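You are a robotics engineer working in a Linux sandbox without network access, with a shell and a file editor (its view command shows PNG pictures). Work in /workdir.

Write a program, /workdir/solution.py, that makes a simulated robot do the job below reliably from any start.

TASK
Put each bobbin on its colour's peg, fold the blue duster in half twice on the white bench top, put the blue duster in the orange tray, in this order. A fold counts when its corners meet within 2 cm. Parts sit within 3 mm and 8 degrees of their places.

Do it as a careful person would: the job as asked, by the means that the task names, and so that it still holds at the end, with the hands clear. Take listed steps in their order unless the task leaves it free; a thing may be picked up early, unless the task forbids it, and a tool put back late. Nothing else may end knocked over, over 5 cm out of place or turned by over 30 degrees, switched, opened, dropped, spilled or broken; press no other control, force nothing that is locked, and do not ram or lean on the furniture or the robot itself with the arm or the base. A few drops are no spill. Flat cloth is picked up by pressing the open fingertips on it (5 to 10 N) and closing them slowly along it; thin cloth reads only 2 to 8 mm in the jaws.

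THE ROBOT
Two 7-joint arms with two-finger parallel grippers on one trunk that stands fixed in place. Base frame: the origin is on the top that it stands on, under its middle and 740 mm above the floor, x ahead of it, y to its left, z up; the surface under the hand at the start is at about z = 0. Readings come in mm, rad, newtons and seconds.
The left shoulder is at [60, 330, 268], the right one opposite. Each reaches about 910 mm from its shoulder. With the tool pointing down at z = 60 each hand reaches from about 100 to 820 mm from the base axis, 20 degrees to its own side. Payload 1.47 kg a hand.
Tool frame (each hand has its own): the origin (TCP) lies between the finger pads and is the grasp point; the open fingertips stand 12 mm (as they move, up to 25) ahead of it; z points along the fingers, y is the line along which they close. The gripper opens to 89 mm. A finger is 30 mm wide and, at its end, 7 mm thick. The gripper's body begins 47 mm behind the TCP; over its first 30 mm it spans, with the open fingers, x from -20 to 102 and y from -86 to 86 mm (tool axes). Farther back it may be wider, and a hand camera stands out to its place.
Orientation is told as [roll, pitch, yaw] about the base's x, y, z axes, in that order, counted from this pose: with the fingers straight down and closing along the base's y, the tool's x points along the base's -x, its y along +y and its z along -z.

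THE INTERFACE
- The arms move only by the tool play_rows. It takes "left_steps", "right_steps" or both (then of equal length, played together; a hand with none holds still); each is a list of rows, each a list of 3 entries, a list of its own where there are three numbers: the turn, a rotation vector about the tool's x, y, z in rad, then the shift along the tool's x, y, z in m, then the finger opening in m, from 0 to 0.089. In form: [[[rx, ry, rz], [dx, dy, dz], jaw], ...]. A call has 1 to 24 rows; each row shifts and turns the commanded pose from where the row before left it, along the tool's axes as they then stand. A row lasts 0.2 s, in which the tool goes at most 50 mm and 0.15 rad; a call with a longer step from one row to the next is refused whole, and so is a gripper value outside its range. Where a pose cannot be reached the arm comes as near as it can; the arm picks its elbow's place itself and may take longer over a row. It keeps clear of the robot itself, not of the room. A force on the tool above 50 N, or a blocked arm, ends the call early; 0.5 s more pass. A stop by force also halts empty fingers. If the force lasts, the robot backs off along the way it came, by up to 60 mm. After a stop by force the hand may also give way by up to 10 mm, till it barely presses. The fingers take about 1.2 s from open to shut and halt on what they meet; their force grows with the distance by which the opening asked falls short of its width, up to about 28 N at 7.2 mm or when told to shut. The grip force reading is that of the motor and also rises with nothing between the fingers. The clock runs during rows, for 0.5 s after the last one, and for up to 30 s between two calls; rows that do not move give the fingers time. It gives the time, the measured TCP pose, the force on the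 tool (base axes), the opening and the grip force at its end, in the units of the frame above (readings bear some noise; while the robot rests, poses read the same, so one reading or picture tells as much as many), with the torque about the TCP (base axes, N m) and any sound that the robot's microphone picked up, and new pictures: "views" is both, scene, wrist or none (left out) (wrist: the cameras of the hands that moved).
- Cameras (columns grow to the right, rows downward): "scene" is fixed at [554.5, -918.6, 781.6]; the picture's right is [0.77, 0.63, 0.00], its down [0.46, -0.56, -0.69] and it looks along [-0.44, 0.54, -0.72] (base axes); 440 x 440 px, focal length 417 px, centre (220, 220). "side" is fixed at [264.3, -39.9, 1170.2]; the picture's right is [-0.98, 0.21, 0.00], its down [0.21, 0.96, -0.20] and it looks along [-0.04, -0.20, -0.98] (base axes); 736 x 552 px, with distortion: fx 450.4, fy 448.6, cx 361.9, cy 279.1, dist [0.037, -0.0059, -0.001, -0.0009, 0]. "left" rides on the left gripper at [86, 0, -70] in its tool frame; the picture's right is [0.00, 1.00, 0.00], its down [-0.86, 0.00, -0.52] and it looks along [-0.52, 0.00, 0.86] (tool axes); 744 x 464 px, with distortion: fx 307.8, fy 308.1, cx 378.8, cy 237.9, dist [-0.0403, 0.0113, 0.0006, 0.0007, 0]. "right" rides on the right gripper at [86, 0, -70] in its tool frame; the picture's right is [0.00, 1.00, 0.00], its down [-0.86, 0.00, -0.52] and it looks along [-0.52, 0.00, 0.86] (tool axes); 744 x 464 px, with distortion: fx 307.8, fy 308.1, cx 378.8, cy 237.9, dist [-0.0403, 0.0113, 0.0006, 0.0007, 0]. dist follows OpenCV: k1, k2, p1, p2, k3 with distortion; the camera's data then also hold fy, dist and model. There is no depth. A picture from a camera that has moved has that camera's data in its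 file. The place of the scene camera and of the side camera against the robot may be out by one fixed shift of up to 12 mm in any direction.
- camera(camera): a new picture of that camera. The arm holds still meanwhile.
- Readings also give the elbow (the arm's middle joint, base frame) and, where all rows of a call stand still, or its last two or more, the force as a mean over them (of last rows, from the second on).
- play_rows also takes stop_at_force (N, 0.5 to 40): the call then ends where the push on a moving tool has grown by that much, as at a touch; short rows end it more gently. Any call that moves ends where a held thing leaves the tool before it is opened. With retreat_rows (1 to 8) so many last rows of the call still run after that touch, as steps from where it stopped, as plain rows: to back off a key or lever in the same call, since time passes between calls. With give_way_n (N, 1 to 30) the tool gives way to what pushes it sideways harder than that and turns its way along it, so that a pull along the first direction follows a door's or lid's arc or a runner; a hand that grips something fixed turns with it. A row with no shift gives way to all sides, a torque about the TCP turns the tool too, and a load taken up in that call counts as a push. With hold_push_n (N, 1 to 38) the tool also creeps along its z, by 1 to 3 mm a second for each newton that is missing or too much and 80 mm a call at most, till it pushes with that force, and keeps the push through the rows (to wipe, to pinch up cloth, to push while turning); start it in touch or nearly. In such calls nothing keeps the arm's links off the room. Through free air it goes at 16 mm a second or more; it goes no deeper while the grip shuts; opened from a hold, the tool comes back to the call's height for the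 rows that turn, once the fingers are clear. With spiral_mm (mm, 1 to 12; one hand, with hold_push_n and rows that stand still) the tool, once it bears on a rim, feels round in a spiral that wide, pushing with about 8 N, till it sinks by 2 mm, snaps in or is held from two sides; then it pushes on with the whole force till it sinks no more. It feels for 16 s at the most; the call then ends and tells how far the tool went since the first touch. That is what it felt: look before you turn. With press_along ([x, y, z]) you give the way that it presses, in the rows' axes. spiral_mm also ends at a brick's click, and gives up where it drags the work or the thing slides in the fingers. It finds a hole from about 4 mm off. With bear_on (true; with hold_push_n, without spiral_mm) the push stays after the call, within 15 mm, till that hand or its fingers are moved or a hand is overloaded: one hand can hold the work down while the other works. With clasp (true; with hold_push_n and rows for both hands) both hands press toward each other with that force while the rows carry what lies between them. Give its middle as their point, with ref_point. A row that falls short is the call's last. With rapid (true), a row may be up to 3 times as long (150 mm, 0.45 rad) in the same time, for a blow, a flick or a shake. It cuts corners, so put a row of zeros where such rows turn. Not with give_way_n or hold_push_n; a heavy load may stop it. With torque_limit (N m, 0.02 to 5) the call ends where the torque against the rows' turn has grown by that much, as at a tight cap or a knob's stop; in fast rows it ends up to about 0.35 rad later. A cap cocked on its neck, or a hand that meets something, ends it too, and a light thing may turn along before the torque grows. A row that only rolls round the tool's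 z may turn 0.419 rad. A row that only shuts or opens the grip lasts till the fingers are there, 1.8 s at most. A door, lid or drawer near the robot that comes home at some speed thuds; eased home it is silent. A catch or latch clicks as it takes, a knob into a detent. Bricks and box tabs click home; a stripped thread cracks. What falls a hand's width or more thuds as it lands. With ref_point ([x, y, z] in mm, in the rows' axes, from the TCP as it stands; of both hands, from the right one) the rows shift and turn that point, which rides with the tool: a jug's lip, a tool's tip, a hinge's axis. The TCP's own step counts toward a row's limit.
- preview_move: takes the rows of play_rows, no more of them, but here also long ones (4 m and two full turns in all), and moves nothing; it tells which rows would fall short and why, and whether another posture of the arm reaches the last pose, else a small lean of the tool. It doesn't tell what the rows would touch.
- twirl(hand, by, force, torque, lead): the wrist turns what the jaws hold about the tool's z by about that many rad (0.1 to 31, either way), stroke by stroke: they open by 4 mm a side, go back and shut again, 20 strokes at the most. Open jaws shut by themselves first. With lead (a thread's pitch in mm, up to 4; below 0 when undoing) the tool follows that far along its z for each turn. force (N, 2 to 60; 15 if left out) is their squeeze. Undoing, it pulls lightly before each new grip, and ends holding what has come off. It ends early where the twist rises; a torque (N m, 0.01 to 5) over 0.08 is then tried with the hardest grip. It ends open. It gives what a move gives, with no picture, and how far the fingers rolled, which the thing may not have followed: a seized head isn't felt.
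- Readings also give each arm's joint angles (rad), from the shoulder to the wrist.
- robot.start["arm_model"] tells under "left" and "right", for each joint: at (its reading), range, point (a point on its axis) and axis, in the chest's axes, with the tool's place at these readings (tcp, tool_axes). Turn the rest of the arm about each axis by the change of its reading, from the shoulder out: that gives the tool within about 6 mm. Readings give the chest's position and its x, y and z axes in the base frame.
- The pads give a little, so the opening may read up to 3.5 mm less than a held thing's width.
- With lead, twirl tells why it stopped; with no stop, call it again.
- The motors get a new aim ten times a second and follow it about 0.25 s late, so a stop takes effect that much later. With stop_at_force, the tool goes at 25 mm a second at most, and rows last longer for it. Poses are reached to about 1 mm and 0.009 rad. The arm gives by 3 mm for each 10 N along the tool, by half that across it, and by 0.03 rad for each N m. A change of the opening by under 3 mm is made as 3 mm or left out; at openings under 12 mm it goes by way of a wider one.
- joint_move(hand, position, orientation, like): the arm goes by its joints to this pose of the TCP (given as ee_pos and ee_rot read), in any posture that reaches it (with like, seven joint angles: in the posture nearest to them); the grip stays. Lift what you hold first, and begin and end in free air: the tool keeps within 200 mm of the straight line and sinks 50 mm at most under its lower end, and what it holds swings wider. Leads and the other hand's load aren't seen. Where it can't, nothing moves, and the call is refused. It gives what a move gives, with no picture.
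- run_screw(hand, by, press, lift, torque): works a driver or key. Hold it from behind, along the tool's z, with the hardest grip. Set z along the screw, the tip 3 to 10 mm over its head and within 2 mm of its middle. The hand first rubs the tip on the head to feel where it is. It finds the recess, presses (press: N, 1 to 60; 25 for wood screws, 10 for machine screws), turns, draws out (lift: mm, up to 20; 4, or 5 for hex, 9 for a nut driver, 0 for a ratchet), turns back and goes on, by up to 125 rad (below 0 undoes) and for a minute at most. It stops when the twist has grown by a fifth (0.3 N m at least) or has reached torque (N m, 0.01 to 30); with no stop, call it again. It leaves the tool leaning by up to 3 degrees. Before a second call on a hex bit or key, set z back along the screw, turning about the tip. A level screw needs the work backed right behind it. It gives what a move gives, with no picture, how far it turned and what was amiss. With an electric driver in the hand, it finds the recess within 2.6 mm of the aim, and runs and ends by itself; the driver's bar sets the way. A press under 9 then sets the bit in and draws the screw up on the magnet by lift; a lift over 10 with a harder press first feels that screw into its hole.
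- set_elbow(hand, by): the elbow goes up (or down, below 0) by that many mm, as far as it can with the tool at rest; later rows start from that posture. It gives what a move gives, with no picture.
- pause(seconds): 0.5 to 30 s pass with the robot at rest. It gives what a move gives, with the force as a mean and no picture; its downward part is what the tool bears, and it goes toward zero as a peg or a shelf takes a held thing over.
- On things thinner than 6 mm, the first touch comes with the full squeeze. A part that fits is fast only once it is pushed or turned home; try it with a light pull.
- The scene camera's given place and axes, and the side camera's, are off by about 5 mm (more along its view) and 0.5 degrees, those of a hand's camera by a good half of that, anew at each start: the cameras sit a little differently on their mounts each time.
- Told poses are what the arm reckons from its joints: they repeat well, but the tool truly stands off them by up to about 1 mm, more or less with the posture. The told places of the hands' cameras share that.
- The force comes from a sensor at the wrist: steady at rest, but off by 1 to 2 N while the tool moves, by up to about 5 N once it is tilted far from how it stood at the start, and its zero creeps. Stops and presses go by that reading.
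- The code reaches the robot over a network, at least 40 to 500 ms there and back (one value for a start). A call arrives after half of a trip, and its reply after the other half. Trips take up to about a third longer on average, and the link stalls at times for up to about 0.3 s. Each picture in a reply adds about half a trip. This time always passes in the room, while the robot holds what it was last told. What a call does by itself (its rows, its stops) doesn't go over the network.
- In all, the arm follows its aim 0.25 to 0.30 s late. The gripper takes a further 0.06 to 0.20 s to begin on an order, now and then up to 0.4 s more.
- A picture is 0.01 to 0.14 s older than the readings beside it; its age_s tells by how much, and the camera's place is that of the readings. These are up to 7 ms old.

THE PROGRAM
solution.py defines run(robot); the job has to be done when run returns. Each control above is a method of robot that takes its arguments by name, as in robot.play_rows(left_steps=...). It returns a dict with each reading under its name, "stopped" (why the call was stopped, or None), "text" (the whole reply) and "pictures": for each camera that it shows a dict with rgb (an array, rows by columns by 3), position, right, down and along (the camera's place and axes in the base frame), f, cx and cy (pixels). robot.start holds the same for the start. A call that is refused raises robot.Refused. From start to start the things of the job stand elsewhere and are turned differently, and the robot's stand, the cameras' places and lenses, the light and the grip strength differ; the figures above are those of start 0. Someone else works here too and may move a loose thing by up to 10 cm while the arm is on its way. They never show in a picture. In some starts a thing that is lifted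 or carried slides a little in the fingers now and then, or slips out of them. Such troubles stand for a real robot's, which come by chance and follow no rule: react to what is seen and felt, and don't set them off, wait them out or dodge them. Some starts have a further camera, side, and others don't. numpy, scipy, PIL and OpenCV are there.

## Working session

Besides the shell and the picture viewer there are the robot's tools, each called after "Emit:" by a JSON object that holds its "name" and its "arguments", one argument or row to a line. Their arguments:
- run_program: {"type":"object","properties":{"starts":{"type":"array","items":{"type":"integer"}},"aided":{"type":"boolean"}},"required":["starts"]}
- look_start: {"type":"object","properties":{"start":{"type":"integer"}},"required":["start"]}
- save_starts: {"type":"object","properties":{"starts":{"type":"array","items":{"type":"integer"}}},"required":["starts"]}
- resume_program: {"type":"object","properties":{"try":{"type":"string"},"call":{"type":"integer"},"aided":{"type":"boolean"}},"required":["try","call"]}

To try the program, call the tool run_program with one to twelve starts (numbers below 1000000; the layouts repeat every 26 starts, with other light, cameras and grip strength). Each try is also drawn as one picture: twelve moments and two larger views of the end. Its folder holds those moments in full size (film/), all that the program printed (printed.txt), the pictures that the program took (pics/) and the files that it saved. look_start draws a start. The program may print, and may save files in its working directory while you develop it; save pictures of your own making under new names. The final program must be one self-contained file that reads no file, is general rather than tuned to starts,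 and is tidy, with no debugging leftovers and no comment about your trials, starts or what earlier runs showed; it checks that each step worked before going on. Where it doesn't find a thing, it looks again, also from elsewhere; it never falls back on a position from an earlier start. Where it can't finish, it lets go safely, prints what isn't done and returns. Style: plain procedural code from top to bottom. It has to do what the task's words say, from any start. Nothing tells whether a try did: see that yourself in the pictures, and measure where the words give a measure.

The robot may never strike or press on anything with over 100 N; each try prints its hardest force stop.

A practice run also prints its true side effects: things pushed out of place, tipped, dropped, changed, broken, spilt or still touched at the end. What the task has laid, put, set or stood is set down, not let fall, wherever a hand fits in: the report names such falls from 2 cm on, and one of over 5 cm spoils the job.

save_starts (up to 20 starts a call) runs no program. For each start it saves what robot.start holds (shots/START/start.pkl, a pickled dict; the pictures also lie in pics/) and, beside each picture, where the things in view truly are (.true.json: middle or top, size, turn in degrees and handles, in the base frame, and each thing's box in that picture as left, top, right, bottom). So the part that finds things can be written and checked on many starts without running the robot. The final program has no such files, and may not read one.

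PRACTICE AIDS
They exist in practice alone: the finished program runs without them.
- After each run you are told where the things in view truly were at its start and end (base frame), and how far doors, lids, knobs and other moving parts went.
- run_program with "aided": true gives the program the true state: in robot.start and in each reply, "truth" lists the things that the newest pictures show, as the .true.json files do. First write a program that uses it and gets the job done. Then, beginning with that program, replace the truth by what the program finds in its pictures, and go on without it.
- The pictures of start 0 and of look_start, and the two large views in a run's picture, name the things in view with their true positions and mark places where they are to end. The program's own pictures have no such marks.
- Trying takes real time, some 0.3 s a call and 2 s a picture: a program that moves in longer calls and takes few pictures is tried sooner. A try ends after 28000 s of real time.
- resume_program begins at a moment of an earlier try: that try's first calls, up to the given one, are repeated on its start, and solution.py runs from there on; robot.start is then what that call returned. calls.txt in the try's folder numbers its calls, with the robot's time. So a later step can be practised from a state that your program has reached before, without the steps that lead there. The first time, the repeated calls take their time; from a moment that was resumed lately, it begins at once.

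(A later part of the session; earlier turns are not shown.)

```bash
cd /workdir && cat src/00_head.py src/10_arm.py src/90_main.py; cat dev/mock.py dev/e9.py dev/e10.py; cat build.py
```

```text
"""Bobbins onto their pegs, then the duster is spread, folded twice and laid in the tray.

Lengths are in mm and angles in degrees, in the base frame, unless a name says otherwise.
"""
import itertools

import cv2
import numpy as np
from scipy import ndimage
from scipy.optimize import least_squares, linear_sum_assignment
from scipy.spatial.transform import Rotation

HANDS = ("left", "right")
DOWN = np.diag([-1.0, 1.0, -1.0])
UP = np.array([0.0, 0.0, 1.0])
OPEN = 89.0

COLOURS = ("red", "yellow", "green", "blue", "white", "black")
HUES = {"red": (0, 17), "copper": (-37, 14), "yellow": (-80, 17), "green": (-141, 22), "blue": (122, 24)}
BOBBIN_RADIUS, BOBBIN_HEIGHT, BORE_RADIUS, WINDING_RADIUS = 20.5, 46.0, 5.0, 18.0
PLATE_TOP, PEG_TOP, DISC_RADIUS = 10.0, 48.0, 28.0
PEG_GRID = np.array([(u, v) for v in (-34.0, 34.0) for u in (-68.0, 0.0, 68.0)])
PLATE_HALF = np.array([104.0, 70.0])
GRIP_HEIGHT, SKIM, HOVER = 43.0, 10.0, 118.0
BENCH_DEPTH = 680.0
MAP_CORNER, MAP_CELL = np.array([-250.0, -950.0]), 5.0
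TRAY_HALF, TRAY_FLOOR, TRAY_RIM = 136.0, 4.0, 28.0
DUSTER = 384.0
FINGER_REACH, PINCH_JAW = 25.0, 60.0
JUTS, ASIDE, BOW = (22.0, 14.0, 14.0), 17.0, 45.0
END_JAWS = (42.0, 58.0)
BLUNT, ONE_LAYER, THREE_LAYERS = 18.0, 2.35, 3.9
ROUNDS, TRIES = 30, 3

now = {}


class GiveUp(Exception):
    """A step cannot be finished."""


# ---------------------------------------------------------------- geometry

def vec(*values):
    return np.array(values, float)


def at(xy, z):
    return vec(xy[0], xy[1], z)


def norm(v):
    return float(np.linalg.norm(v))


def unit(v):
    return v / max(norm(v), 1e-9)


def heading(v):
    return float(np.degrees(np.arctan2(v[1], v[0])))


def toward(angle):
    return vec(np.cos(np.radians(angle)), np.sin(np.radians(angle)))


def across(v):
    return vec(-v[1], v[0])


def wrap(angle):
    return (angle + 180.0) % 360.0 - 180.0


def plane_turn(angle):
    return np.array([toward(angle), toward(angle + 90.0)]).T


def pointing(yaw, pitch=0.0, roll=0.0):
    """Tool axes; with a positive pitch the fingers lean toward the camera's side and lift it."""
    return Rotation.from_euler("xyz", [roll, pitch, yaw], degrees=True).as_matrix() @ DOWN


def turn_between(a, b):
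    return Rotation.from_matrix(a.T @ b).as_rotvec()


# ---------------------------------------------------------------- arm model

def spin(axis, angle):
    k = np.array([[0, -axis[2], axis[1]], [axis[2], 0, -axis[0]], [-axis[1], axis[0], 0]])
    return np.eye(3) + np.sin(angle) * k + (1 - np.cos(angle)) * (k @ k)


def read_arm_model(start):
    for hand in HANDS:
        told = start["arm_model"][hand]
        axes = np.array(told["axis"], float)
        now[hand + " arm"] = {
            "at": np.array(told["at"]), "range": np.array(told["range"]), "point": np.array(told["point"]),
            "axis": axes / np.linalg.norm(axes, axis=1, keepdims=True), "tcp": np.array(told["tcp"]),
            "tool": np.array(told["tool_axes"]).T, "chest": np.array(start["chest position"], float)}


def foot(hand):
    """Where the arm stands on the bench."""
    return now[hand + " arm"]["point"][0][:2]


def forward(hand, joints):
    """Tool place, tool axes, and each joint's point and axis."""
    arm = now[hand + " arm"]
    turn, shift, points, axes = np.eye(3), arm["chest"], [], []
    for axis, point, change in zip(arm["axis"], arm["point"], joints - arm["at"]):
        points.append(turn @ point + shift)
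        axes.append(turn @ axis)
        step = spin(axis, change)
        shift = shift + turn @ (point - step @ point)
        turn = turn @ step
    return turn @ arm["tcp"] + shift, turn @ arm["tool"], np.array(points), np.array(axes)


def inverse(hand, place, axes, seed):
    """Joint angles for a pose, with the elbow swung as in the seed; None if out of reach."""
    joints, free = np.array(seed, float), [0, 1, 3, 4, 5, 6]
    limits = now[hand + " arm"]["range"]
    for _ in range(25):
        tcp, tool, points, joint_axes = forward(hand, joints)
        sine = np.cross(tool.T, axes.T).sum(axis=0) / 2
        twist = sine if np.trace(tool.T @ axes) > 2 else tool @ turn_between(tool, axes)
        error = np.concatenate([(place - tcp) / 300, twist])
        if norm(error) < 1e-3:
            joints = (joints + np.pi) % (2 * np.pi) - np.pi
            inside = np.all(joints > limits[:, 0] + 0.02) and np.all(joints < limits[:, 1] - 0.02)
            return joints if inside else None
        jacobian = np.vstack([np.cross(joint_axes, tcp - points).T / 300, joint_axes.T])[:, free]
        step = jacobian.T @ np.linalg.solve(jacobian @ jacobian.T + 1e-3 * np.eye(6), error)
        joints[free] += step * min(1.0, 0.5 / np.abs(step).max())
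    return None


HAND_BALLS = np.array([(0, 0, -115, 45), (0, 35, -70, 32), (0, -35, -70, 32), (86, 0, -82, 27), (50, 0, -115, 22),
                       (0, 42, -35, 20), (0, -42, -35, 20), (0, 22, 5, 17), (0, -22, 5, 17)], float)


def arm_balls(hand, joints):
    """Balls (x, y, z, radius) round the arm; the last ones, from the wrist on, make up the hand."""
    tcp, tool, points, axes = forward(hand, joints)
    shoulder, upper, elbow, wrist, flange = points[[0, 2, 3, 4, 6]]
    links = [((shoulder + upper) / 2, 65), (upper, 58), (elbow + 55 * axes[3], 65), (elbow - 55 * axes[3], 65),
             (0.7 * elbow + 0.3 * wrist, 62), (0.35 * elbow + 0.65 * wrist, 62),
             (wrist, 62), (flange - 90 * tool[:, 2], 50), (flange - 20 * tool[:, 2], 46)]
    links = np.array([(*centre, radius) for centre, radius in links])
    return np.vstack([links, np.column_stack([HAND_BALLS[:, :3] @ tool.T + tcp, HAND_BALLS[:, 3]])])


TRUNK_BALLS = np.array([(0, 0, 30, 52), (35, 0, 105, 36), (-20, 0, 105, 36), (-75, 0, 115, 38), (-140, 0, 960, 110)]
                       + [(-(z - 100) / 6, 0, z, 22) for z in range(130, 900, 30)], float)


def gap_between(a, b):
    return float((np.linalg.norm(a[:, None, :3] - b[None, :, :3], axis=2) - a[:, None, 3] - b[None, :, 3]).min())


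def clearance(hand, joints, other=None):
    """Least distance from the arm to the wall, the trunk, its own column and the other arm."""
    balls = arm_balls(hand, joints)
    column = np.array([(*foot(hand), z, 50) for z in (20, 60, 100, 140, 180)] + [(*foot(hand), 260, 46)])
    off_bench = np.maximum(balls[:12, 2], balls[:12, 0] - now["front"]) - balls[:12, 3]
    gaps = [(balls[:, 0] - balls[:, 3]).min() - (now["front"] - BENCH_DEPTH) - 5,
            gap_between(balls, TRUNK_BALLS), gap_between(balls[6:], column), off_bench.min()]
    if other is not None:
        gaps.append(gap_between(balls, other))
    return min(gaps)


def other_hand(hand):
    return HANDS[hand == "left"]


def other_balls(hand):
    return arm_balls(other_hand(hand), joints_of(other_hand(hand)))


def unfolded(joints):
    """Whether the arm is open enough for its elbow to swing either way, as it may in rows."""
    return joints[1] > -0.6 and joints[3] < 2.9


def posture(hand, place, axes, other=None, margin=8.0):
    """A clear elbow-up posture for a pose, or None."""
    sense = now[hand + " arm"]["axis"][0][2]
    azimuth = heading((place - 200 * axes[:, 2])[:2] - foot(hand))
    roll = wrap(sense * (azimuth + 180 - heading(-across(axes[:2, 1]))))
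    joints = inverse(hand, place, axes, vec(sense * np.radians(azimuth), -0.2, 0.0, 2.2, 0.0, 1.1, np.radians(roll)))
    return joints if joints is not None and clearance(hand, joints, other) > margin else None


# ---------------------------------------------------------------- moving

def place_of(hand):
    return np.array(now["reading"][hand + "_ee_pos"], float)


def axes_of(hand):
    return Rotation.from_euler("xyz", now["reading"][hand + "_ee_rot"]).as_matrix() @ DOWN


def joints_of(hand):
    return np.array(now["reading"][hand + "_joint angles"], float)


def gap_of(hand):
    return now["reading"][hand + "_finger_gap"]


def rows_along(hand, way, counts):
    """Rows through the way's (place, axes, opening) marks; None keeps a value."""
    place, axes, jaw, rows = place_of(hand), axes_of(hand), now[hand + " jaw"], []
    for (next_place, next_axes, next_jaw), count in zip(way, counts):
        shift = np.zeros(3) if next_place is None else (next_place - place) / count
        turn = np.zeros(3) if next_axes is None else turn_between(axes, next_axes) / count
        for opening in np.linspace(jaw, jaw if next_jaw is None else next_jaw, count + 1)[1:]:
            rows.append([turn.tolist(), (axes.T @ shift / 1000).tolist(), float(opening) / 1000])
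            place, axes, jaw = place + shift, axes @ Rotation.from_rotvec(turn).as_matrix(), opening
    return rows


def row_counts(ways, step, least):
    counts = np.full(len(next(iter(ways.values()))), least)
    for hand, way in ways.items():
        place, axes = place_of(hand), axes_of(hand)
        for i, (next_place, next_axes, _) in enumerate(way):
            next_place, next_axes = place if next_place is None else next_place, axes if next_axes is None else next_axes
            counts[i] = np.ceil(max(counts[i], norm(next_place - place) / step, norm(turn_between(axes, next_axes)) / 0.14))
            place, axes = next_place, next_axes
    return counts


def move(ways, step=45.0, least=1, **options):
    """Plays the hands' ways together. Returns why it was stopped, or None."""
    counts = row_counts(ways, step, least)
    rows = {hand: rows_along(hand, way, counts) for hand, way in ways.items()}
    for first in range(0, counts.sum(), 24):
        steps = {hand + "_steps": rows[hand][first:first + 24] for hand in rows}
        now["reading"] = now["robot"].play_rows(**steps, **options)
        for hand in rows:
            now[hand + " jaw"] = steps[hand + "_steps"][-1][2] * 1000
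        if now["reading"]["stopped"]:
            break
    return now["reading"]["stopped"]


def go(hand, place=None, axes=None, jaw=None, **options):
    return move({hand: [(place, axes, jaw)]}, **options)


def reachable(hand, way):
    """Whether the way can be played from where the hand is, with the arm clear."""
    joints = inverse(hand, *way[-1][:2], joints_of(hand))
    if joints is None or clearance(hand, joints) < 3:
        return False
    rows = rows_along(hand, way, [max(1, 20 // len(way))] * len(way))
    return "short" not in now["robot"].preview_move(**{hand + "_steps": rows})["text"]


def sweep_is_clear(hand, first, last, lowest):
    other = other_balls(hand)
    least = min(5.0, clearance(hand, first, other) - 2)
    for joints in np.linspace(first, last, int(np.abs(last - first).max() / 0.12) + 3)[1:-1]:
        if clearance(hand, joints, other) < least or forward(hand, joints)[0][2] < lowest:
            return False
    return True


def travel(hand, place, axes, goal=None, lowest=None):
    """Takes the hand through free air to a pose, by its joints. Returns whether it got there."""
    other = other_balls(hand)
    goal = posture(hand, place, axes, other) if goal is None else goal
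    if goal is None:
        return False
    first = joints_of(hand)
    lowest = min(place[2], place_of(hand)[2]) - 8 if lowest is None else lowest
    ends = []
    for joints in (first, goal):
        tcp, tool = forward(hand, joints)[:2]
        radial = tcp[:2] - foot(hand)
        detours = [at(foot(hand) + unit(radial) * reach, max(tcp[2], lowest) + lift) + vec(ahead, 0, 0)
                   for reach, lift, ahead in ((norm(radial), 70, 0), (360, 90, 0), (norm(radial), 70, 130), (330, 200, 100))]
        ends.append([q for q in (posture(hand, p, tool, other) for p in detours) if q is not None])
    routes = [[]] + [[q] for q in ends[0] + ends[1]] + [list(pair) for pair in itertools.product(*ends)]
    for route in routes:
        stations = [first] + route + [goal]
        if all(sweep_is_clear(hand, a, b, lowest) for a, b in zip(stations, stations[1:])):
            if all(sweep(hand, a, b) for a, b in zip(stations, stations[1:])):
                return go(hand, place, axes) is None if norm(place_of(hand) - place) > 4 else True
            if norm(joints_of(hand) - first) > 0.05:
                return False
    return False


def sweep(hand, first, last):
    """Turns the joints evenly from one posture to another; rows take over where that is refused."""
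    span = np.abs(last - first)[:6].max()
    tcp, tool = forward(hand, last)[:2]
    if span < 1.1:
        try:
            now["reading"] = now["robot"].joint_move(
                hand=hand, position=tcp.tolist(), like=last.tolist(),
                orientation=Rotation.from_matrix(tool @ DOWN).as_euler("xyz").tolist())
            trace("?sweep", now["reading"]["stopped"], tcp, np.round(joints_of(hand), 2).tolist())
            return not now["reading"]["stopped"]
        except now["robot"].Refused:
            trace("refused", hand, tcp, np.round(last, 2).tolist(), span)
            if span < 0.3:
                way = [(*forward(hand, joints)[:2], None) for joints in np.linspace(first, last, 4)[1:]]
                return reachable(hand, way) and not move({hand: way})
    middle = (first + last) / 2
    return sweep(hand, first, middle) and sweep(hand, middle, last)


# ---------------------------------------------------------------- the job

def begin(robot):
    now.clear()
    now.update({"robot": robot, "reading": robot.start, "front": 500.0, "seated": [], "failed": [], "missed": [],
                "tray": vec(300, 200, 0)})
    read_arm_model(robot.start)
    for hand in HANDS:
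        now[hand + " jaw"], now[hand + " turn"], now[hand + " camera"] = min(gap_of(hand), OPEN), np.zeros(3), np.zeros(6)


def let_go_safely():
    for hand in HANDS:
        if holds_bobbin(hand):
            go(hand, at(place_of(hand), 22), step=4.0, stop_at_force=4)
            release_bobbin(hand, 70.0)
    if "holder" in now:
        put_down()


def run(robot):
    begin(robot)
    try:
        put_bobbins(survey())
        keep('bobbins')
        fold_duster()
        print("Done: the bobbins are on their pegs, and the duster lies in the tray, folded twice.")
    except (GiveUp, robot.Refused) as reason:
        trace("GAVE UP", reason)
        undone = [f"the {colour} bobbin on its peg" for colour in COLOURS if colour not in now["seated"]]
        print(f"Stopped, as {reason}. Not done:", ", ".join(undone + ["the duster folded twice and in the tray"]))
        let_go_safely()
exec(open('/workdir/dev/off.py').read())
np.set_printoptions(precision=0)
worst={}; notes=[]
def cloth_log(tag,duster=None,scene=False):
    low=[f'{k[0]} {v[0]:.0f} {v[1]}' for k,v in worst.items() if v[0]<LIM]; worst.clear()
    if low or notes: print('   ',tag,*low,*notes[:2]); notes.clear()
def keep(t): pass
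def trace(*a): pass
st=pickle.load(open('/workdir/shots/0/start.pkl','rb'))
class Robot:
    class Refused(Exception): pass
    def __init__(s):
        s.start=st; s.j={h:np.array(st[h+'_joint angles']) for h in HANDS}; s.jaw={h:89. for h in HANDS}
        s.pose={h:forward(h,s.j[h])[:2] for h in HANDS}; s.t=0
    def read(s,stop=None):
        r={'stopped':stop,'text':'','clock':s.t}
        for h in HANDS:
            r.update({h+'_ee_pos':s.pose[h][0],h+'_ee_rot':Rotation.from_matrix(s.pose[h][1]@DOWN).as_euler('xyz'),h+'_joint angles':s.j[h],h+'_finger_gap':max(s.jaw[h],GAP),h+'_contact_force':[0,0,0]})
        return r
    def set_elbow(s,**k): return s.read()
    def pause(s,seconds): s.t+=seconds; return s.read()
    def preview_move(s,**k): return s.read()
    def joint_move(s,hand,position,orientation,like):
        s.j[hand]=np.array(like); s.pose[hand]=forward(hand,s.j[hand])[:2]; s.t+=2; return s.read()
    def play_rows(s,**k):
        s.t+=0.7
        for i in range(len(k.get('left_steps') or k['right_steps'])):
            s.t+=0.2; stop=None
            for h in HANDS:
                if h+'_steps' not in k: continue
                r,d,jaw=k[h+'_steps'][i]; p,R=s.pose[h]
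                assert norm(d)<=0.05 and norm(r)<=0.15 and 0<=jaw<=0.089,(r,d,jaw)
                s.pose[h]=(p+R@d*1000,R@Rotation.from_rotvec(r).as_matrix()); s.jaw[h]=jaw*1000
                j=inverse(h,*s.pose[h],s.j[h])
                if j is None: notes.append(f'UNREACH {h} {s.pose[h][0]} {s.j[h].round(2).tolist()}')
                else: s.j[h]=j
                if j is not None and j[5]<0.25 and not any('WRIST '+h in n for n in notes): notes.append(f'WRIST {h} {s.pose[h][0]} {s.j[h].round(2).tolist()}')
                c=clearance(h,s.j[h],arm_balls(other_hand(h),s.j[other_hand(h)]))
                if c<worst.get(h,(999,))[0]: worst[h]=(c,s.pose[h][0].round().astype(int).tolist())
                if 'stop_at_force' in k and s.pose[h][0][2]<29 and s.pose[h][1][2,2]<-0.9: stop='touch'
            if stop: return s.read(stop)
        return s.read()
def ends_seen(tips,reach,blunt=0): cloth_log('ends'); return tips
def see_tray(v): return None
def look(h): pass
def side_along(d,v): return 385.
def quadrangle_of(d): return d
rect=lambda x0,x1,y0,y1:np.array([(x1,y1),(x1,y0),(x0,y0),(x0,y1)],float)
LIM=12; GAP=2
for layout in map(int,sys.argv[1:]):
    T=truth(layout); FRONT=round(T['cloth tray']['top'][0]+190,-1); TY=T['cloth tray']['top'][1]; h=T['bobbin holder']
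    robot=Robot(); begin(robot); now['reading']=robot.read()
    now.update(front=FRONT+2,edge=FRONT+10,holder=vec(*h['centre'][:2],h['yaw']),tray=vec(FRONT-190,TY,0),colours=list(COLOURS))
    def ready():
        park('left'); view=travel('right',vec(FRONT-70,np.clip(now['duster y'],-800,150),350),pointing(180)); worst.clear()
    y=now['duster y']=beside_tray(0); print('layout',layout,FRONT,TY,'y',y); ready(); t=robot.t; GAP=float(os.environ.get('GAP',2))
    print('  fold1',fold_first(rect(FRONT-300,FRONT-40,y-192,y+192)),round(robot.t-t),now['left turn'],now['right turn']); y=now['duster y']; ready(); t=robot.t
    GAP=3.5; print('  fold2',fold_second(rect(FRONT-230,FRONT-40,y-192,y+192)),round(robot.t-t),now['left turn'],now['right turn']); y=now['duster y']; ready(); t=robot.t
    print('  tray',lay_in_tray(rect(FRONT-230,FRONT-40,y-95,y+95)),round(robot.t-t),now['left turn'],now['right turn'])
def guard(f):
    def run(robot):
        try:
            f(robot)
        except Exception:
            import traceback
            trace("CRASH", traceback.format_exc())
    return run
def adopt():
    for hand in HANDS:
        now[hand + " jaw"] = 0.0 if gap_of(hand) < 12 else min(gap_of(hand), OPEN)
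        yaw = heading(-across(axes_of(hand)[:2, 1])); outward = heading(place_of(hand)[:2] - foot(hand)) + 180
        now[hand + " turn"] = vec(outward + wrap(yaw - outward), 0, 0)
def spread_true():
    c = np.array(_TRUTH['blue duster']['own_corners'], float)
    return round(max(norm((a - b)[:2]) for a in c for b in c)), round(max(norm(a - b) for a in c for b in c))
BUDGET = 2500
class TimeUp(Exception): pass
_keep = keep
def keep(tag):
    _keep(tag)
    if _time.time() - _T0 > BUDGET - 300 * tag.startswith("folds0") and not tag.startswith("folds2") or _time.time() - _T0 > BUDGET + 300: raise TimeUp()
_is_folded = is_folded
def is_folded(duster, folds):
    ok = _is_folded(duster, folds)
    if _TRUTH: trace("VERDICT", folds, ok, "pic", _PIC[0], "tray" if beyond_tray(duster).max() < 20 else "bench", spread_true())
    return ok
_run = run
@guard
def run(robot):
    try:
        _run(robot)
        if _TRUTH: trace("END", spread_true())
        while AGAIN and _time.time() - _T0 < BUDGET - 700 and len(now["seated"]) == 6:
            spread(find_duster()); put_down(); fold_duster()
            if _TRUTH: trace("END", spread_true())
    except TimeUp:
        trace("TIME UP")
AGAIN = True
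import sys, glob, re
src = ''.join(open(f).read() for f in sorted(glob.glob('/workdir/src/*.py')))
if sys.argv[1:] == ['final']:
    import ast
    drop = set()
    for node in ast.walk(ast.parse(src)):
        if isinstance(node, ast.Expr) and isinstance(node.value, ast.Call) and getattr(node.value.func, 'id', '') in ('trace', 'truth_log', 'keep', 'cloth_log'):
            drop |= set(range(node.lineno, node.end_lineno + 1))
    src = ''.join(l for i, l in enumerate(src.splitlines(True), 1) if i not in drop)
else:
    src += open('/workdir/dev/prelude.py').read() + ''.join('\n' + open(f).read() for f in sys.argv[1:] if f.endswith('.py'))
    import pickle, zlib, base64, os
    for f in sys.argv[1:]:
        if f.endswith('.pkl'):
            s = pickle.load(open(f, 'rb')); s.pop('room', None)
            calls = [l.split() for l in open(os.path.dirname(f) + '/calls.txt') if l[0].isdigit()]
            if '_clock' not in s:
                tag = os.path.basename(f)[6:-4]
                line = [l for l in open(os.path.dirname(f) + '/log.txt') if 'KEPT ' + tag in l][0]
                t = float(line[1:].split('|')[0])
                s['_tag'], s['_clock'] = tag, max(float(c[1]) for c in calls if float(c[1]) < t + 0.8)
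            print(f, 'call', [(c[0], c[1], c[3]) for c in calls if abs(float(c[1]) - s['_clock']) < 0.25])
            src += '_STATES.append(%r)\n' % base64.b64encode(zlib.compress(pickle.dumps(s))).decode()
compile(src, 'solution.py', 'exec')
open('/workdir/solution.py', 'w').write(src)
print(len(src.splitlines()), 'lines')
```

```bash
cd /workdir && cat src/30_bobbins.py src/40_cloth_see.py
```

```text
# ---------------------------------------------------------------- looking about

def side_of(hand):
    return 1 if hand == "left" else -1


def rise(hand, height):
    if place_of(hand)[2] < height - 5:
        go(hand, at(place_of(hand), height))


def park(hand):
    """Takes an empty hand out of the way, high over its own side of the bench."""
    rise(hand, 110)
    for azimuth, height in ((20, 400), (45, 400), (0, 450)):
        azimuth *= side_of(hand)
        if travel(hand, at(foot(hand) + 340 * toward(azimuth), height), pointing(azimuth + 180)):
            return


def lookouts(hand):
    """Views of the bench from high up, from one place after another."""
    rise(hand, 110)
    for azimuth, reach, height, pitch in ((20, 380, 380, 12), (75, 380, 380, 12), (-35, 380, 380, 12),
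                                          (-65, 380, 330, 0), (0, 300, 280, -5), (50, 450, 280, 5), (100, 300, 300, 0)):
        azimuth *= side_of(hand)
        if travel(hand, at(foot(hand) + reach * toward(azimuth), height), pointing(azimuth + 180, pitch)):
            yield look(hand)


def look_at(hand, xy, distance, turn=0.0, aside=0.0):
    """A view of a place on the bench, with the camera turned from its outer side by about that much; or None."""
    for lean, twist in itertools.product((0.0, 15.0, 30.0), (1.0, 0.6)):
        yaw = heading(xy - foot(hand)) + 180 + turn * twist
        axes = pointing(yaw, 22 - lean)
        sight = unit(axes @ vec(-0.39, 0, 0.92))
        place = at(xy + aside * across(toward(yaw)), 0) - distance * sight - axes @ vec(86, 0, -70)
        place[2] = max(place[2], HOVER)
        if travel(hand, place, axes):
            return look(hand)
    return None


def survey():
    """Finds the bench's front edge and the holder, and picks the hand for the bobbins."""
    for hand in HANDS:
        park(hand)
    for hand in HANDS[::-1]:
        views = []
        for view in lookouts(hand):
            views.append(view)
            front, length = max((bench_edge(v, 0, 1, (300, -900), (750, 900)) for v in views), key=lambda e: e[1])
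            view["holder"] = search_holder(view, foot(hand) - (200, 520), foot(hand) + (420, 520), cell=4.0)
            pose, colours, score = max((v["holder"] for v in views), key=lambda h: h[2])
            trace("survey", hand, front, length, view["holder"])
            if len(views) >= 3 and length > 250 and score > 0.5:
                now.update({"front": front - 8, "holder": pose, "colours": colours, "survey": views})
                return min(HANDS, key=lambda h: norm(foot(h) - pose[:2]))
        park(hand)
    raise GiveUp("the bobbin holder is not in sight")


def track_holder(view):
    """Brings the holder's pose up to date from a view; tells whether it was seen."""
    pose, count = fit_holder(view, now["holder"], (3.0, 1.5))
    if count < 110:
        rough, _, score = search_holder(view, now["holder"][:2] - 130, now["holder"][:2] + 130, now["colours"], now["seated"])
        other, other_count = fit_holder(view, rough)
        if score > 0.3 and other_count > count + 10:
            pose, count = other, other_count
    trace("holder", pose, count)
    if count >= 60:
        now["holder"] = vec(*pose[:2], now["holder"][2] + wrap(pose[2] - now["holder"][2]))
    return count >= 60


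def find_holder(hand):
    views = (look_at(hand, now["holder"][:2], distance) for distance in (280, 380))
    if not any(view and track_holder(view) for view in itertools.chain(views, lookouts(hand))):
        raise GiveUp("the bobbin holder is lost from sight")


def calibrate_on_holder(hand):
    """Measures how the hand's camera sits on its mount."""
    for _ in range(3):
        views, poses = [], []
        for distance, turn, aside in ((260, -85, 40), (200, 0, 0), (260, 85, 40)):
            view = look_at(hand, now["holder"][:2], distance, turn, aside)
            if view and track_holder(view):
                views.append(view)
                poses.append(now["holder"])
        if len(views) > 1 and np.ptp(poses, axis=0).max() < 16:
            correction, pose, spread = calibrate(views, poses)
            trace("calibration", correction, pose, spread)
            if spread < 1.2:
                now[hand + " camera"], now["holder"] = correction, pose
                return
        find_holder(hand)


# ---------------------------------------------------------------- bobbins

def peg_of(colour):
    return peg_places(now["holder"])[now["colours"].index(colour)]


def loose_bobbin(view, colour, low, high):
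    """The foot (x, y, z) of an upright bobbin on the bench or the holder's plate, with its score; or None."""
    found = []
    for level in (0.0, PLATE_TOP):
        seen = see_bobbin(view, colour, low, high, level + BOBBIN_HEIGHT)
        if seen and level_at(seen[0]) == level and seen[1] > (0.38 if on_holder(seen[0], 25) else 0.1):
            found.append((at(seen[0], level), seen[1]))
    return max(found, key=lambda f: f[1], default=None)


def bobbin_anywhere(views, colour):
    found = (loose_bobbin(view, colour, (-200, -900), (now["front"], 900)) for view in views)
    return max((f for f in found if f), key=lambda f: f[1], default=(None,))[0]


def obstacles_for(colour):
    loose = [(spot[:2], BOBBIN_RADIUS) for c, spot in now["spots"].items() if c != colour and spot is not None]
    return loose + [(peg_of(c), BOBBIN_RADIUS if c in now["seated"] else BORE_RADIUS) for c in COLOURS]


def finger_room(xy, axes, obstacles):
    """Room beside the open fingers, and under the camera if that hangs low, at a grip on a bobbin."""
    parts = [xy + side * 38 * axes[:2, 1] for side in (-1, 1)]
    if (axes @ vec(102, 0, -47))[2] < 12:
        parts.append(xy + (axes @ vec(95, 0, -55))[:2])
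    return min([norm(part - spot) - radius for part in parts for spot, radius in obstacles] + [32.0])


def hover_posture(hand, place, axes):
    """A posture at hover height from which the hand can sink to a pose; or None."""
    other = other_balls(hand)
    low = posture(hand, place, axes, other)
    high = None if low is None else inverse(hand, at(place, HOVER), axes, low)
    return high if high is not None and clearance(hand, high, other) > 8 else None


def approaches(hand, spot, pitch, obstacles=()):
    """Tool poses and hover postures for taking or setting an upright bobbin, the best first."""
    outward = heading(spot[:2] - foot(hand)) + 180
    merits = {turn: finger_room(spot[:2], pointing(outward + turn, pitch), obstacles) for turn in range(-150, 151, 15)}
    for turn in sorted(merits, key=lambda t: 0.06 * abs(t) - merits[t]):
        place, axes = spot + GRIP_HEIGHT * UP, pointing(outward + turn, pitch)
        joints = hover_posture(hand, place, axes) if merits[turn] > 12 else None
        if joints is not None:
            yield place, axes, joints


def hover_over(hand, choices):
    """Goes over the first of the poses to which the hand can then sink."""
    for place, axes, joints in itertools.islice(choices, 4):
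        if travel(hand, at(place, HOVER), axes, joints, HOVER - 10) and reachable(hand, [(place, axes, None)]):
            return True
        if now["reading"]["stopped"] and gap_of(hand) < 30:
            break
    return False


def holds_bobbin(hand):
    return 33 < gap_of(hand) < 44 and now[hand + " jaw"] == 0


def low_way(hand, colour):
    """Marks that take a gripped bobbin toward its peg just over the bench, as far as the way is free."""
    start, axes, obstacles = place_of(hand) + SKIM * UP, axes_of(hand), obstacles_for(colour)
    ways = []
    for aside in (0, 20, -20, 40, -40, 60, -60):
        direction, joints, end = toward(heading(peg_of(colour) - start[:2]) + aside), joints_of(hand), start
        for place in start + np.arange(12, 500, 12)[:, None] * at(direction, 0):
            joints = inverse(hand, place, axes, joints)
            lifted = None if joints is None else inverse(hand, at(place, HOVER), axes, joints)
            if (lifted is None or not unfolded(lifted) or clearance(hand, joints) < 15 or on_holder(place[:2], 45)
                    or room_at(place[:2]) < 30 or finger_room(place[:2], axes, obstacles) < 16
                    or min(norm(place[:2] - spot) - radius for spot, radius in obstacles) < BOBBIN_RADIUS + 12):
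                break
            end = min(end, place, key=lambda p: norm(p[:2] - peg_of(colour)))
        ways.append([(start, axes, None), (end, axes, None)])
    return min(ways, key=lambda way: norm(way[-1][0][:2] - peg_of(colour)))


def grip_and_lift(hand, place, axes, colour=None):
    """Sinks round a bobbin, grips it and comes up again; one bound for its peg stays low while it can. Tells whether it is held."""
    if not go(hand, place, axes, 60.0, stop_at_force=10):
        go(hand, jaw=0.0)
    if holds_bobbin(hand) and colour:
        way = low_way(hand, colour)
        trace("skim", way[0][0], way[1][0], norm(way[1][0][:2] - peg_of(colour)))
        move({hand: way}, step=20.0, least=2)
        now["spots"][colour] = at(place_of(hand), level_at(place_of(hand)[:2]))
    if not holds_bobbin(hand):
        go(hand, jaw=60.0)
    go(hand, at(place_of(hand), HOVER), axes, step=20.0)
    trace("lifted", gap_of(hand))
    return holds_bobbin(hand)


def take_bobbin(hand, colour):
    """From the hover, looks at an upright bobbin twice on the way down and takes it. Tells whether it is held."""
    axes = axes_of(hand)
    for tolerance in (14.0, 4.0):
        spot = now["spots"][colour]
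        seen = loose_bobbin(look(hand), colour, spot[:2] - 15, spot[:2] + 15)
        trace("take", colour, spot, seen)
        if seen is None or norm(seen[0] - spot) > tolerance:
            rise(hand, HOVER + 60)
            seen = loose_bobbin(look(hand), colour, spot[:2] - 150, spot[:2] + 150)
            now["spots"][colour] = seen[0] if seen and seen[1] > 0.45 else None
            return False
        now["spots"][colour] = seen[0]
        if tolerance > 5:
            go(hand, seen[0] + (BOBBIN_HEIGHT + 34) * UP, axes, 60.0)
    return grip_and_lift(hand, now["spots"][colour] + GRIP_HEIGHT * UP, axes, colour)


def release_bobbin(hand, opening=53.0):
    go(hand, jaw=opening)
    rise(hand, HOVER)


def seat_bobbin(hand, colour, pitch):
    """Carries the held bobbin to its peg and lowers it to the plate. Tells whether it got down."""
    for _ in range(4):
        if not holds_bobbin(hand) or not hover_over(hand, approaches(hand, at(peg_of(colour), PLATE_TOP), pitch)):
            return False
        planned, axes = peg_of(colour), axes_of(hand)
        if not track_holder(look(hand)):
            find_holder(hand)
        elif norm(peg_of(colour) - planned) < 12 and holds_bobbin(hand):
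            aimed = peg_of(colour)
            go(hand, at(aimed, PEG_TOP + GRIP_HEIGHT + 18), axes)
            if track_holder(look(hand)) and norm(peg_of(colour) - aimed) < 3 and holds_bobbin(hand):
                seat = at(peg_of(colour), PLATE_TOP + GRIP_HEIGHT)
                truth_log("over peg", colour)
                move({hand: [(seat + (PEG_TOP - PLATE_TOP + 12) * UP, axes, None), (seat - 2 * UP, axes, None)]},
                     step=5.0, stop_at_force=8)
                trace("lowered", place_of(hand) - seat, now["reading"][hand + "_contact_force"])
                if 15 < place_of(hand)[2] - seat[2] < PEG_TOP - PLATE_TOP + 3 and holds_bobbin(hand):
                    go(hand, least=3, hold_push_n=8, spiral_mm=5, press_along=(axes.T @ -UP).tolist())
                    trace("spiral", place_of(hand) - seat)
                short = place_of(hand)[2] - seat[2]
                if short < 15 and holds_bobbin(hand):
                    return True
                if short > PEG_TOP - PLATE_TOP - 8:
                    rise(hand, HOVER)
                    return False
            rise(hand, HOVER)
    return False


def take_off_peg(hand, colour):
    """After a slip over the peg, grips again above it, where the bobbin may hang askew on its tip."""
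    if not holds_bobbin(hand) and norm(place_of(hand)[:2] - peg_of(colour)) < 15:
        go(hand, jaw=OPEN)
        if not go(hand, at(peg_of(colour), PEG_TOP + 34), step=6.0, stop_at_force=5):
            go(hand, jaw=0.0)
        go(hand, at(place_of(hand), HOVER), step=10.0)


def free_spots(hand, colour):
    """Bare places within easy reach of a hand, the roomiest first."""
    xy = grid((100, -800), (now["front"], 800), 25.0).reshape(-1, 2)
    room = np.min([room_at(xy)] + [np.linalg.norm(xy - spot, axis=1) - radius for spot, radius in obstacles_for(colour)], axis=0)
    merit = np.minimum(room, 110) - 0.15 * np.abs(np.linalg.norm(xy - foot(hand), axis=1) - 330)
    return [xy[i] for i in np.argsort(-merit)[:150] if room[i] > 45 and not on_holder(xy[i], 40)]


def set_down(hand, colour, choices):
    """Stands the held bobbin on the bench, by the first of the poses that can be reached."""
    if holds_bobbin(hand) and hover_over(hand, choices) and holds_bobbin(hand):
        go(hand, at(place_of(hand), GRIP_HEIGHT + 25))
        go(hand, at(place_of(hand), 22), step=4.0, stop_at_force=4)
        now["spots"][colour] = at(place_of(hand), 0)
        release_bobbin(hand, 70.0)
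    elif holds_bobbin(hand):
        raise GiveUp(f"there is no place to set the {colour} bobbin down")
    else:
        go(hand, jaw=60.0)
        now["spots"][colour] = None


def helping_hands(hand):
    """The hand and then the other one, with the idle one out of the way."""
    yield hand
    park(hand)
    yield other_hand(hand)


def shift_bobbin(hand, colour):
    """Moves an awkwardly placed bobbin, with either hand, to where the given hand reaches it easily."""
    for helper in helping_hands(hand):
        for pitch in (0, -10, 15, -22, 30):
            if hover_over(helper, approaches(helper, now["spots"][colour], pitch, obstacles_for(colour))):
                if take_bobbin(helper, colour):
                    set_down(helper, colour, (choice for xy in free_spots(hand, colour)[::3]
                                              for choice in approaches(helper, at(xy, 0), pitch, obstacles_for(colour))))
                if helper != hand:
                    park(helper)
                return


def upright_poses(helper, hand, colour, pitch):
    """Poses with room for a hand that leans far over while it stands a bobbin up."""
    obstacles = obstacles_for(colour)
    for xy in free_spots(hand, colour)[::2]:
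        for turn in (0, -30, 30, -60, 60, -90, 90):
            axes = pointing(heading(xy - foot(helper)) + 180 + turn, pitch)
            behind = [xy - distance * unit(axes[:2, 2]) for distance in (55, 100, 150)]
            if all(norm(p - spot) > radius + 88 for p in behind for spot, radius in obstacles) and room_at(behind[0]) > 60:
                joints = hover_posture(helper, at(xy, 26), axes)
                if joints is not None:
                    yield at(xy, 26), axes, joints
                    break


def stand_up(hand, colour, pose):
    """Takes a bobbin that lies on its side by its winding, tips it upright and sets it down."""
    obstacles = obstacles_for(colour)
    for helper in helping_hands(hand):
        for pitch, flip in itertools.product((-8, 5, -16), (0, 180)):
            place, axes = at(pose, level_at(pose[:2]) + 31), pointing(pose[2] + flip, pitch)
            joints = hover_posture(helper, place, axes) if finger_room(pose[:2], axes, obstacles) > 9 else None
            if joints is None or not hover_over(helper, iter([(place, axes, joints)])):
                continue
            go(helper, jaw=60.0)
            seen = see_lying_bobbin(look(helper), colour, pose[:2] - 20, pose[:2] + 20, obstacles)
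            trace("stand up", colour, pose, seen)
            if seen is not None and abs(wrap(2 * (seen[2] - pose[2]))) < 60:
                axes = pointing(pose[2] + flip + wrap(2 * (seen[2] - pose[2])) / 2, pitch)
                place = at(seen, place[2]) - 10 * axes[:, 2] * (1, 1, 0)
                go(helper, at(place, 75), axes)
                if grip_and_lift(helper, place, axes):
                    set_down(helper, colour, upright_poses(helper, hand, colour, min(pitch + 72, 66)))
            if helper != hand:
                park(helper)
            return


def search_bobbin(hand, colour):
    """Looks all over the bench for a bobbin, and sets it upright if it lies on its side."""
    now["spots"][colour] = None
    go(hand, jaw=OPEN)
    for view in lookouts(hand):
        box = (-200, -900), (now["front"], 900)
        upright, lying = loose_bobbin(view, colour, *box), see_lying_bobbin(view, colour, *box, obstacles_for(colour))
        trace("search", colour, upright, lying)
        if upright and (lying is None or upright[1] > 0.6):
            now["spots"][colour] = upright[0]
            return
        if lying is not None:
            stand_up(hand, colour, lying)
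            return


def is_seated(view, colour):
    top = PLATE_TOP + BOBBIN_HEIGHT
    seen = see_bobbin(view, colour, peg_of(colour) - 10, peg_of(colour) + 10, top)
    trace("seated", colour, seen, peg_of(colour))
    return seen is not None and norm(seen[0] - peg_of(colour)) < 5


def put_bobbin(hand, colour):
    """One attempt at getting a bobbin onto its peg, or into a better place for that."""
    spot, obstacles = now["spots"][colour], obstacles_for(colour)
    if spot is None or (spot[2] > 0 and norm(spot[:2] - peg_of(colour)) < 10):
        view = look_at(hand, peg_of(colour), 220) if spot is not None else None
        if view and track_holder(view) and is_seated(view, colour):
            now["seated"].append(colour)
        else:
            search_bobbin(hand, colour)
        return
    pitches = sorted((0, -8, -15, -22, -26, 15), key=lambda p: now["failed"].count((colour, p)))
    pitches = (p for p in pitches if any(approaches(hand, at(peg_of(colour), PLATE_TOP), p)))
    pitch = next((p for p in pitches if any(approaches(hand, spot, p, obstacles))), None)
    trace("bobbin", colour, spot, "pitch", pitch)
    if pitch is None or now["failed"].count((colour, pitch)) > 1:
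        shift_bobbin(hand, colour)
        now["failed"] = [entry for entry in now["failed"] if entry[0] != colour]
    elif not hover_over(hand, approaches(hand, spot, pitch, obstacles)):
        now["failed"].append((colour, pitch))
    elif take_bobbin(hand, colour):
        spot = now["spots"][colour]
        if seat_bobbin(hand, colour, pitch):
            release_bobbin(hand)
            now["spots"][colour] = at(peg_of(colour), PLATE_TOP)
            if is_seated(look(hand), colour):
                now["seated"].append(colour)
        else:
            now["failed"] += [(colour, pitch)] * holds_bobbin(hand)
            take_off_peg(hand, colour)
            set_down(hand, colour, approaches(hand, spot, pitch, obstacles))


def turn_of(hand, colour):
    """Pegs close to the arm come first, as the hand leans over the others there; then the bobbins nearest the holder."""
    spot = now["spots"][colour]
    return min(norm(peg_of(colour) - foot(hand)), 165), np.inf if spot is None else norm(spot[:2] - now["holder"][:2])


def put_bobbins(hand):
    calibrate_on_holder(hand)
    views = [{**view, **corrected(view["told"], now[hand + " camera"])} for view in now.pop("survey")]
    now["spots"] = {colour: bobbin_anywhere(views, colour) for colour in COLOURS}
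    map_room(views)
    trace("spots", now["spots"])
    for colour in sorted(COLOURS, key=lambda c: turn_of(hand, c)) * 3:
        for _ in range(5):
            if colour not in now["seated"]:
                put_bobbin(hand, colour)
    go(hand, jaw=OPEN)
    missing = [colour for colour in COLOURS if colour not in now["seated"]]
    if missing:
        raise GiveUp("these bobbins are not on their pegs: " + ", ".join(missing))


# ---------------------------------------------------------------- duster and tray in pictures

def disc(diameter):
    return cv2.getStructuringElement(cv2.MORPH_ELLIPSE, (int(diameter) | 1,) * 2)


def see_duster(view, level=3.0, cell=1.5):
    """The duster's outline (counter-clockwise, a point every 1.5 mm), stripes and corners; None if it is not seen."""
    xy = grid((20, -950), (now["front"] + 120, 750), cell)
    colours, seen = sample(view, xy, level)
    red, green, blue = np.moveaxis(np.log(np.maximum(balanced(view, colours), 0.02)), -1, 0)
    tint, chill = (cv2.GaussianBlur(blue - other, (0, 0), 0.7) for other in (red, green))
    eye, free = view["place"], seen.copy()
    for height in (PLATE_TOP, PLATE_TOP + BOBBIN_HEIGHT):
        scale = (eye[2] - level) / (eye[2] - height)
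        free &= np.linalg.norm(xy - eye[:2] - scale * (peg_of("blue") - eye[:2]), axis=2) > DISC_RADIUS * scale + 2
    dark = cv2.morphologyEx((free & (tint > 0.26) & (chill > 0.12)).astype(np.uint8), cv2.MORPH_OPEN, disc(2))
    distance = np.minimum(cv2.distanceTransform(1 - dark, cv2.DIST_L2, 3), 1000) * cell
    bench = seen & (distance > 15) & (distance < 45) & (green > -0.6) & (np.abs(tint) < 0.15)
    if not bench.any():
        return None
    pale = free & (distance < 13) & (tint > np.median(tint[bench]) + 0.1) & (chill > np.median(chill[bench]) + 0.055)
    mask = cv2.morphologyEx(cv2.morphologyEx(dark | pale, cv2.MORPH_OPEN, disc(2)), cv2.MORPH_CLOSE, disc(8 / cell))
    contour = max(cv2.findContours(mask, cv2.RETR_EXTERNAL, cv2.CHAIN_APPROX_NONE)[0], key=cv2.contourArea, default=None)
    if contour is None or cv2.contourArea(contour) * cell ** 2 < 1500:
        return None
    cells = contour[::1 if cv2.contourArea(contour[..., ::-1].copy(), True) > 0 else -1, 0, ::-1]
    points = ndimage.gaussian_filter1d(xy[tuple(cells.T)], 0.8, axis=0, mode="wrap")
    lengths = np.concatenate([[0], np.cumsum(np.linalg.norm(np.diff(points, axis=0), axis=1))])
    stations = np.arange(0, lengths[-1], 1.5)
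    outline = np.column_stack([np.interp(stations, lengths, c) for c in points.T])
    hidden = cv2.dilate((~seen).astype(np.uint8), disc(10 / cell))[tuple(cells.T)]
    slopes = (cv2.Sobel(tint, cv2.CV_32F, 0, 1) + 1j * cv2.Sobel(tint, cv2.CV_32F, 1, 0)) ** 2
    inner = cv2.erode(mask, disc(8 / cell)) > 0
    duster = {"outline": outline, "hidden": np.interp(stations, lengths, hidden) > 0,
              "inner": xy[inner], "slopes": slopes[inner], "area": cv2.contourArea(outline.astype(np.float32))}
    duster["middle"] = duster["inner"].mean(axis=0) if inner.any() else outline.mean(axis=0)
    duster["corners"] = sorted(find_corners(duster), key=lambda corner: -corner["score"])
    return duster


def edge_from(points):
    """Fits the edge along points that lead away from a corner: a point on it, and its direction."""
    middle = points.mean(axis=0)
    direction = np.linalg.svd(points - middle)[2][0]
    return middle, direction * np.sign(direction @ (points[-1] - points[0]))


def find_corners(duster):
    """The outline's points; a point scores near 1 if it is sharp, square and in line with the stripes, as a true corner is."""
    outline = duster["outline"]
    before, after = outline - np.roll(outline, 10, axis=0), np.roll(outline, -10, axis=0) - outline
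    bends = wrap(np.degrees(np.arctan2(after[:, 1], after[:, 0]) - np.arctan2(before[:, 1], before[:, 0])))
    for i in np.flatnonzero((bends > 40) & (bends == ndimage.maximum_filter1d(bends, 21, mode="wrap"))):
        if duster["hidden"].take(np.arange(i - 14, i + 15), mode="wrap").any():
            continue
        middles, edges = zip(*(edge_from(outline.take(i + way * np.arange(3, 19), axis=0, mode="wrap")) for way in (1, -1)))
        opening = wrap(heading(edges[1]) - heading(edges[0]))
        tip = outline[i]
        if 30 < opening < 150:
            tip = middles[0] + edges[0] * np.linalg.solve(np.column_stack([edges[0], -edges[1]]), middles[1] - middles[0])[0]
        blunt = norm(tip - outline[i])
        slopes = duster["slopes"][np.linalg.norm(duster["inner"] - outline[i], axis=1) < 42]
        stripes = np.degrees(np.angle(slopes.sum())) / 2
        askew = np.mean([abs(wrap(4 * (heading(edge) - stripes))) / 4 for edge in edges])
        score = np.exp(-((opening - 90) / 25) ** 2 - (askew / 16) ** 2 - (max(blunt - 2.5, 0) / 2.5) ** 2)
        yield {"tip": tip if blunt < 6 else outline[i], "score": float(score),
               "inward": unit(unit(after[i]) - unit(before[i])) if score < 0.2 else unit(edges[0] + edges[1])}


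def square_corner(duster, near, outward, reach):
    """The tip of a corner near a place that points a way (x, y), and how far it falls short of where its hems cross; or None."""
    outline = duster["outline"]
    found = np.flatnonzero((np.linalg.norm(outline - near, axis=1) < reach) & ~duster["hidden"])
    if not len(found):
        return None
    apex = found[(outline[found] @ outward).argmax()]
    slopes = duster["slopes"][np.linalg.norm(duster["inner"] - outline[apex], axis=1) < 70]
    frame = plane_turn(wrap(2 * np.degrees(np.angle(slopes.sum()))) / 4) * outward
    local = (outline.take(apex + np.arange(-45, 46), axis=0, mode="wrap") - outline[apex]) @ frame
    hems = [local[(local[:, 1 - k] < -10) & (local[:, 1 - k] > -50) & (local[:, k] > local[:, 1 - k]), k] for k in (0, 1)]
    if min(map(len, hems)) < 8:
        return outline[apex], np.inf
    crossing, diagonal = outline[apex] + frame @ np.array([np.median(hem) for hem in hems]), unit(frame.sum(axis=1))
    short = (crossing - outline[apex]) @ diagonal
    return crossing - short / 2 * diagonal if abs(short) < BLUNT else outline[apex], short


def quadrangle_of(duster):
    """The four corners of a squarish outline: front left, front right, back right, back left."""
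    facing = wrap(4 * cv2.minAreaRect(duster["outline"].astype(np.float32))[2]) / 4
    return np.array([duster["outline"][(duster["outline"] @ toward(facing + turn)).argmax()] for turn in (45, -45, -135, 135)])


def see_front(view):
    """The x of the bench's very edge."""
    xy = grid((now["front"] - 25, view["place"][1] - 300), (now["front"] + 30, view["place"][1] + 300), 1.0)
    colours, seen = sample(view, xy, 0)
    shades = balanced(view, colours)
    drop = -np.diff(shades[:, seen.all(axis=0) & is_bare(shades[:8]).all(axis=0)].sum(axis=(1, 2)))
    weights = np.maximum(drop - drop.max() / 2, 1e-6)
    return float(weights @ (xy[1:, 0, 0] - 0.5) / weights.sum())


def see_tray(views):
    """The tray's middle and turn, if the pictures show all its sides; else None."""
    xy = grid((-50, -600), (now["front"] + 150, 800), 3.0)
    orange = np.zeros(xy.shape[:2], np.uint8)
    for view in views:
        colours, seen = sample(view, xy, TRAY_RIM)
        orange |= colour_fit(balanced(view, colours), "copper") * seen > 0.4
    orange[on_holder(xy, 40)] = 0
    _, labels, stats, _ = cv2.connectedComponentsWithStats(cv2.morphologyEx(orange, cv2.MORPH_OPEN, disc(2)))
    points = xy[(labels > 0) & (stats[labels, cv2.CC_STAT_AREA] > 300)]
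    if not len(points):
        return None
    middle, size, turn = cv2.minAreaRect(points.astype(np.float32))
    trace("tray", middle, size, turn)
    return vec(*middle, wrap(4 * turn) / 4) if np.all(np.abs(np.array(size) - 2 * TRAY_HALF) < 25) else None
```

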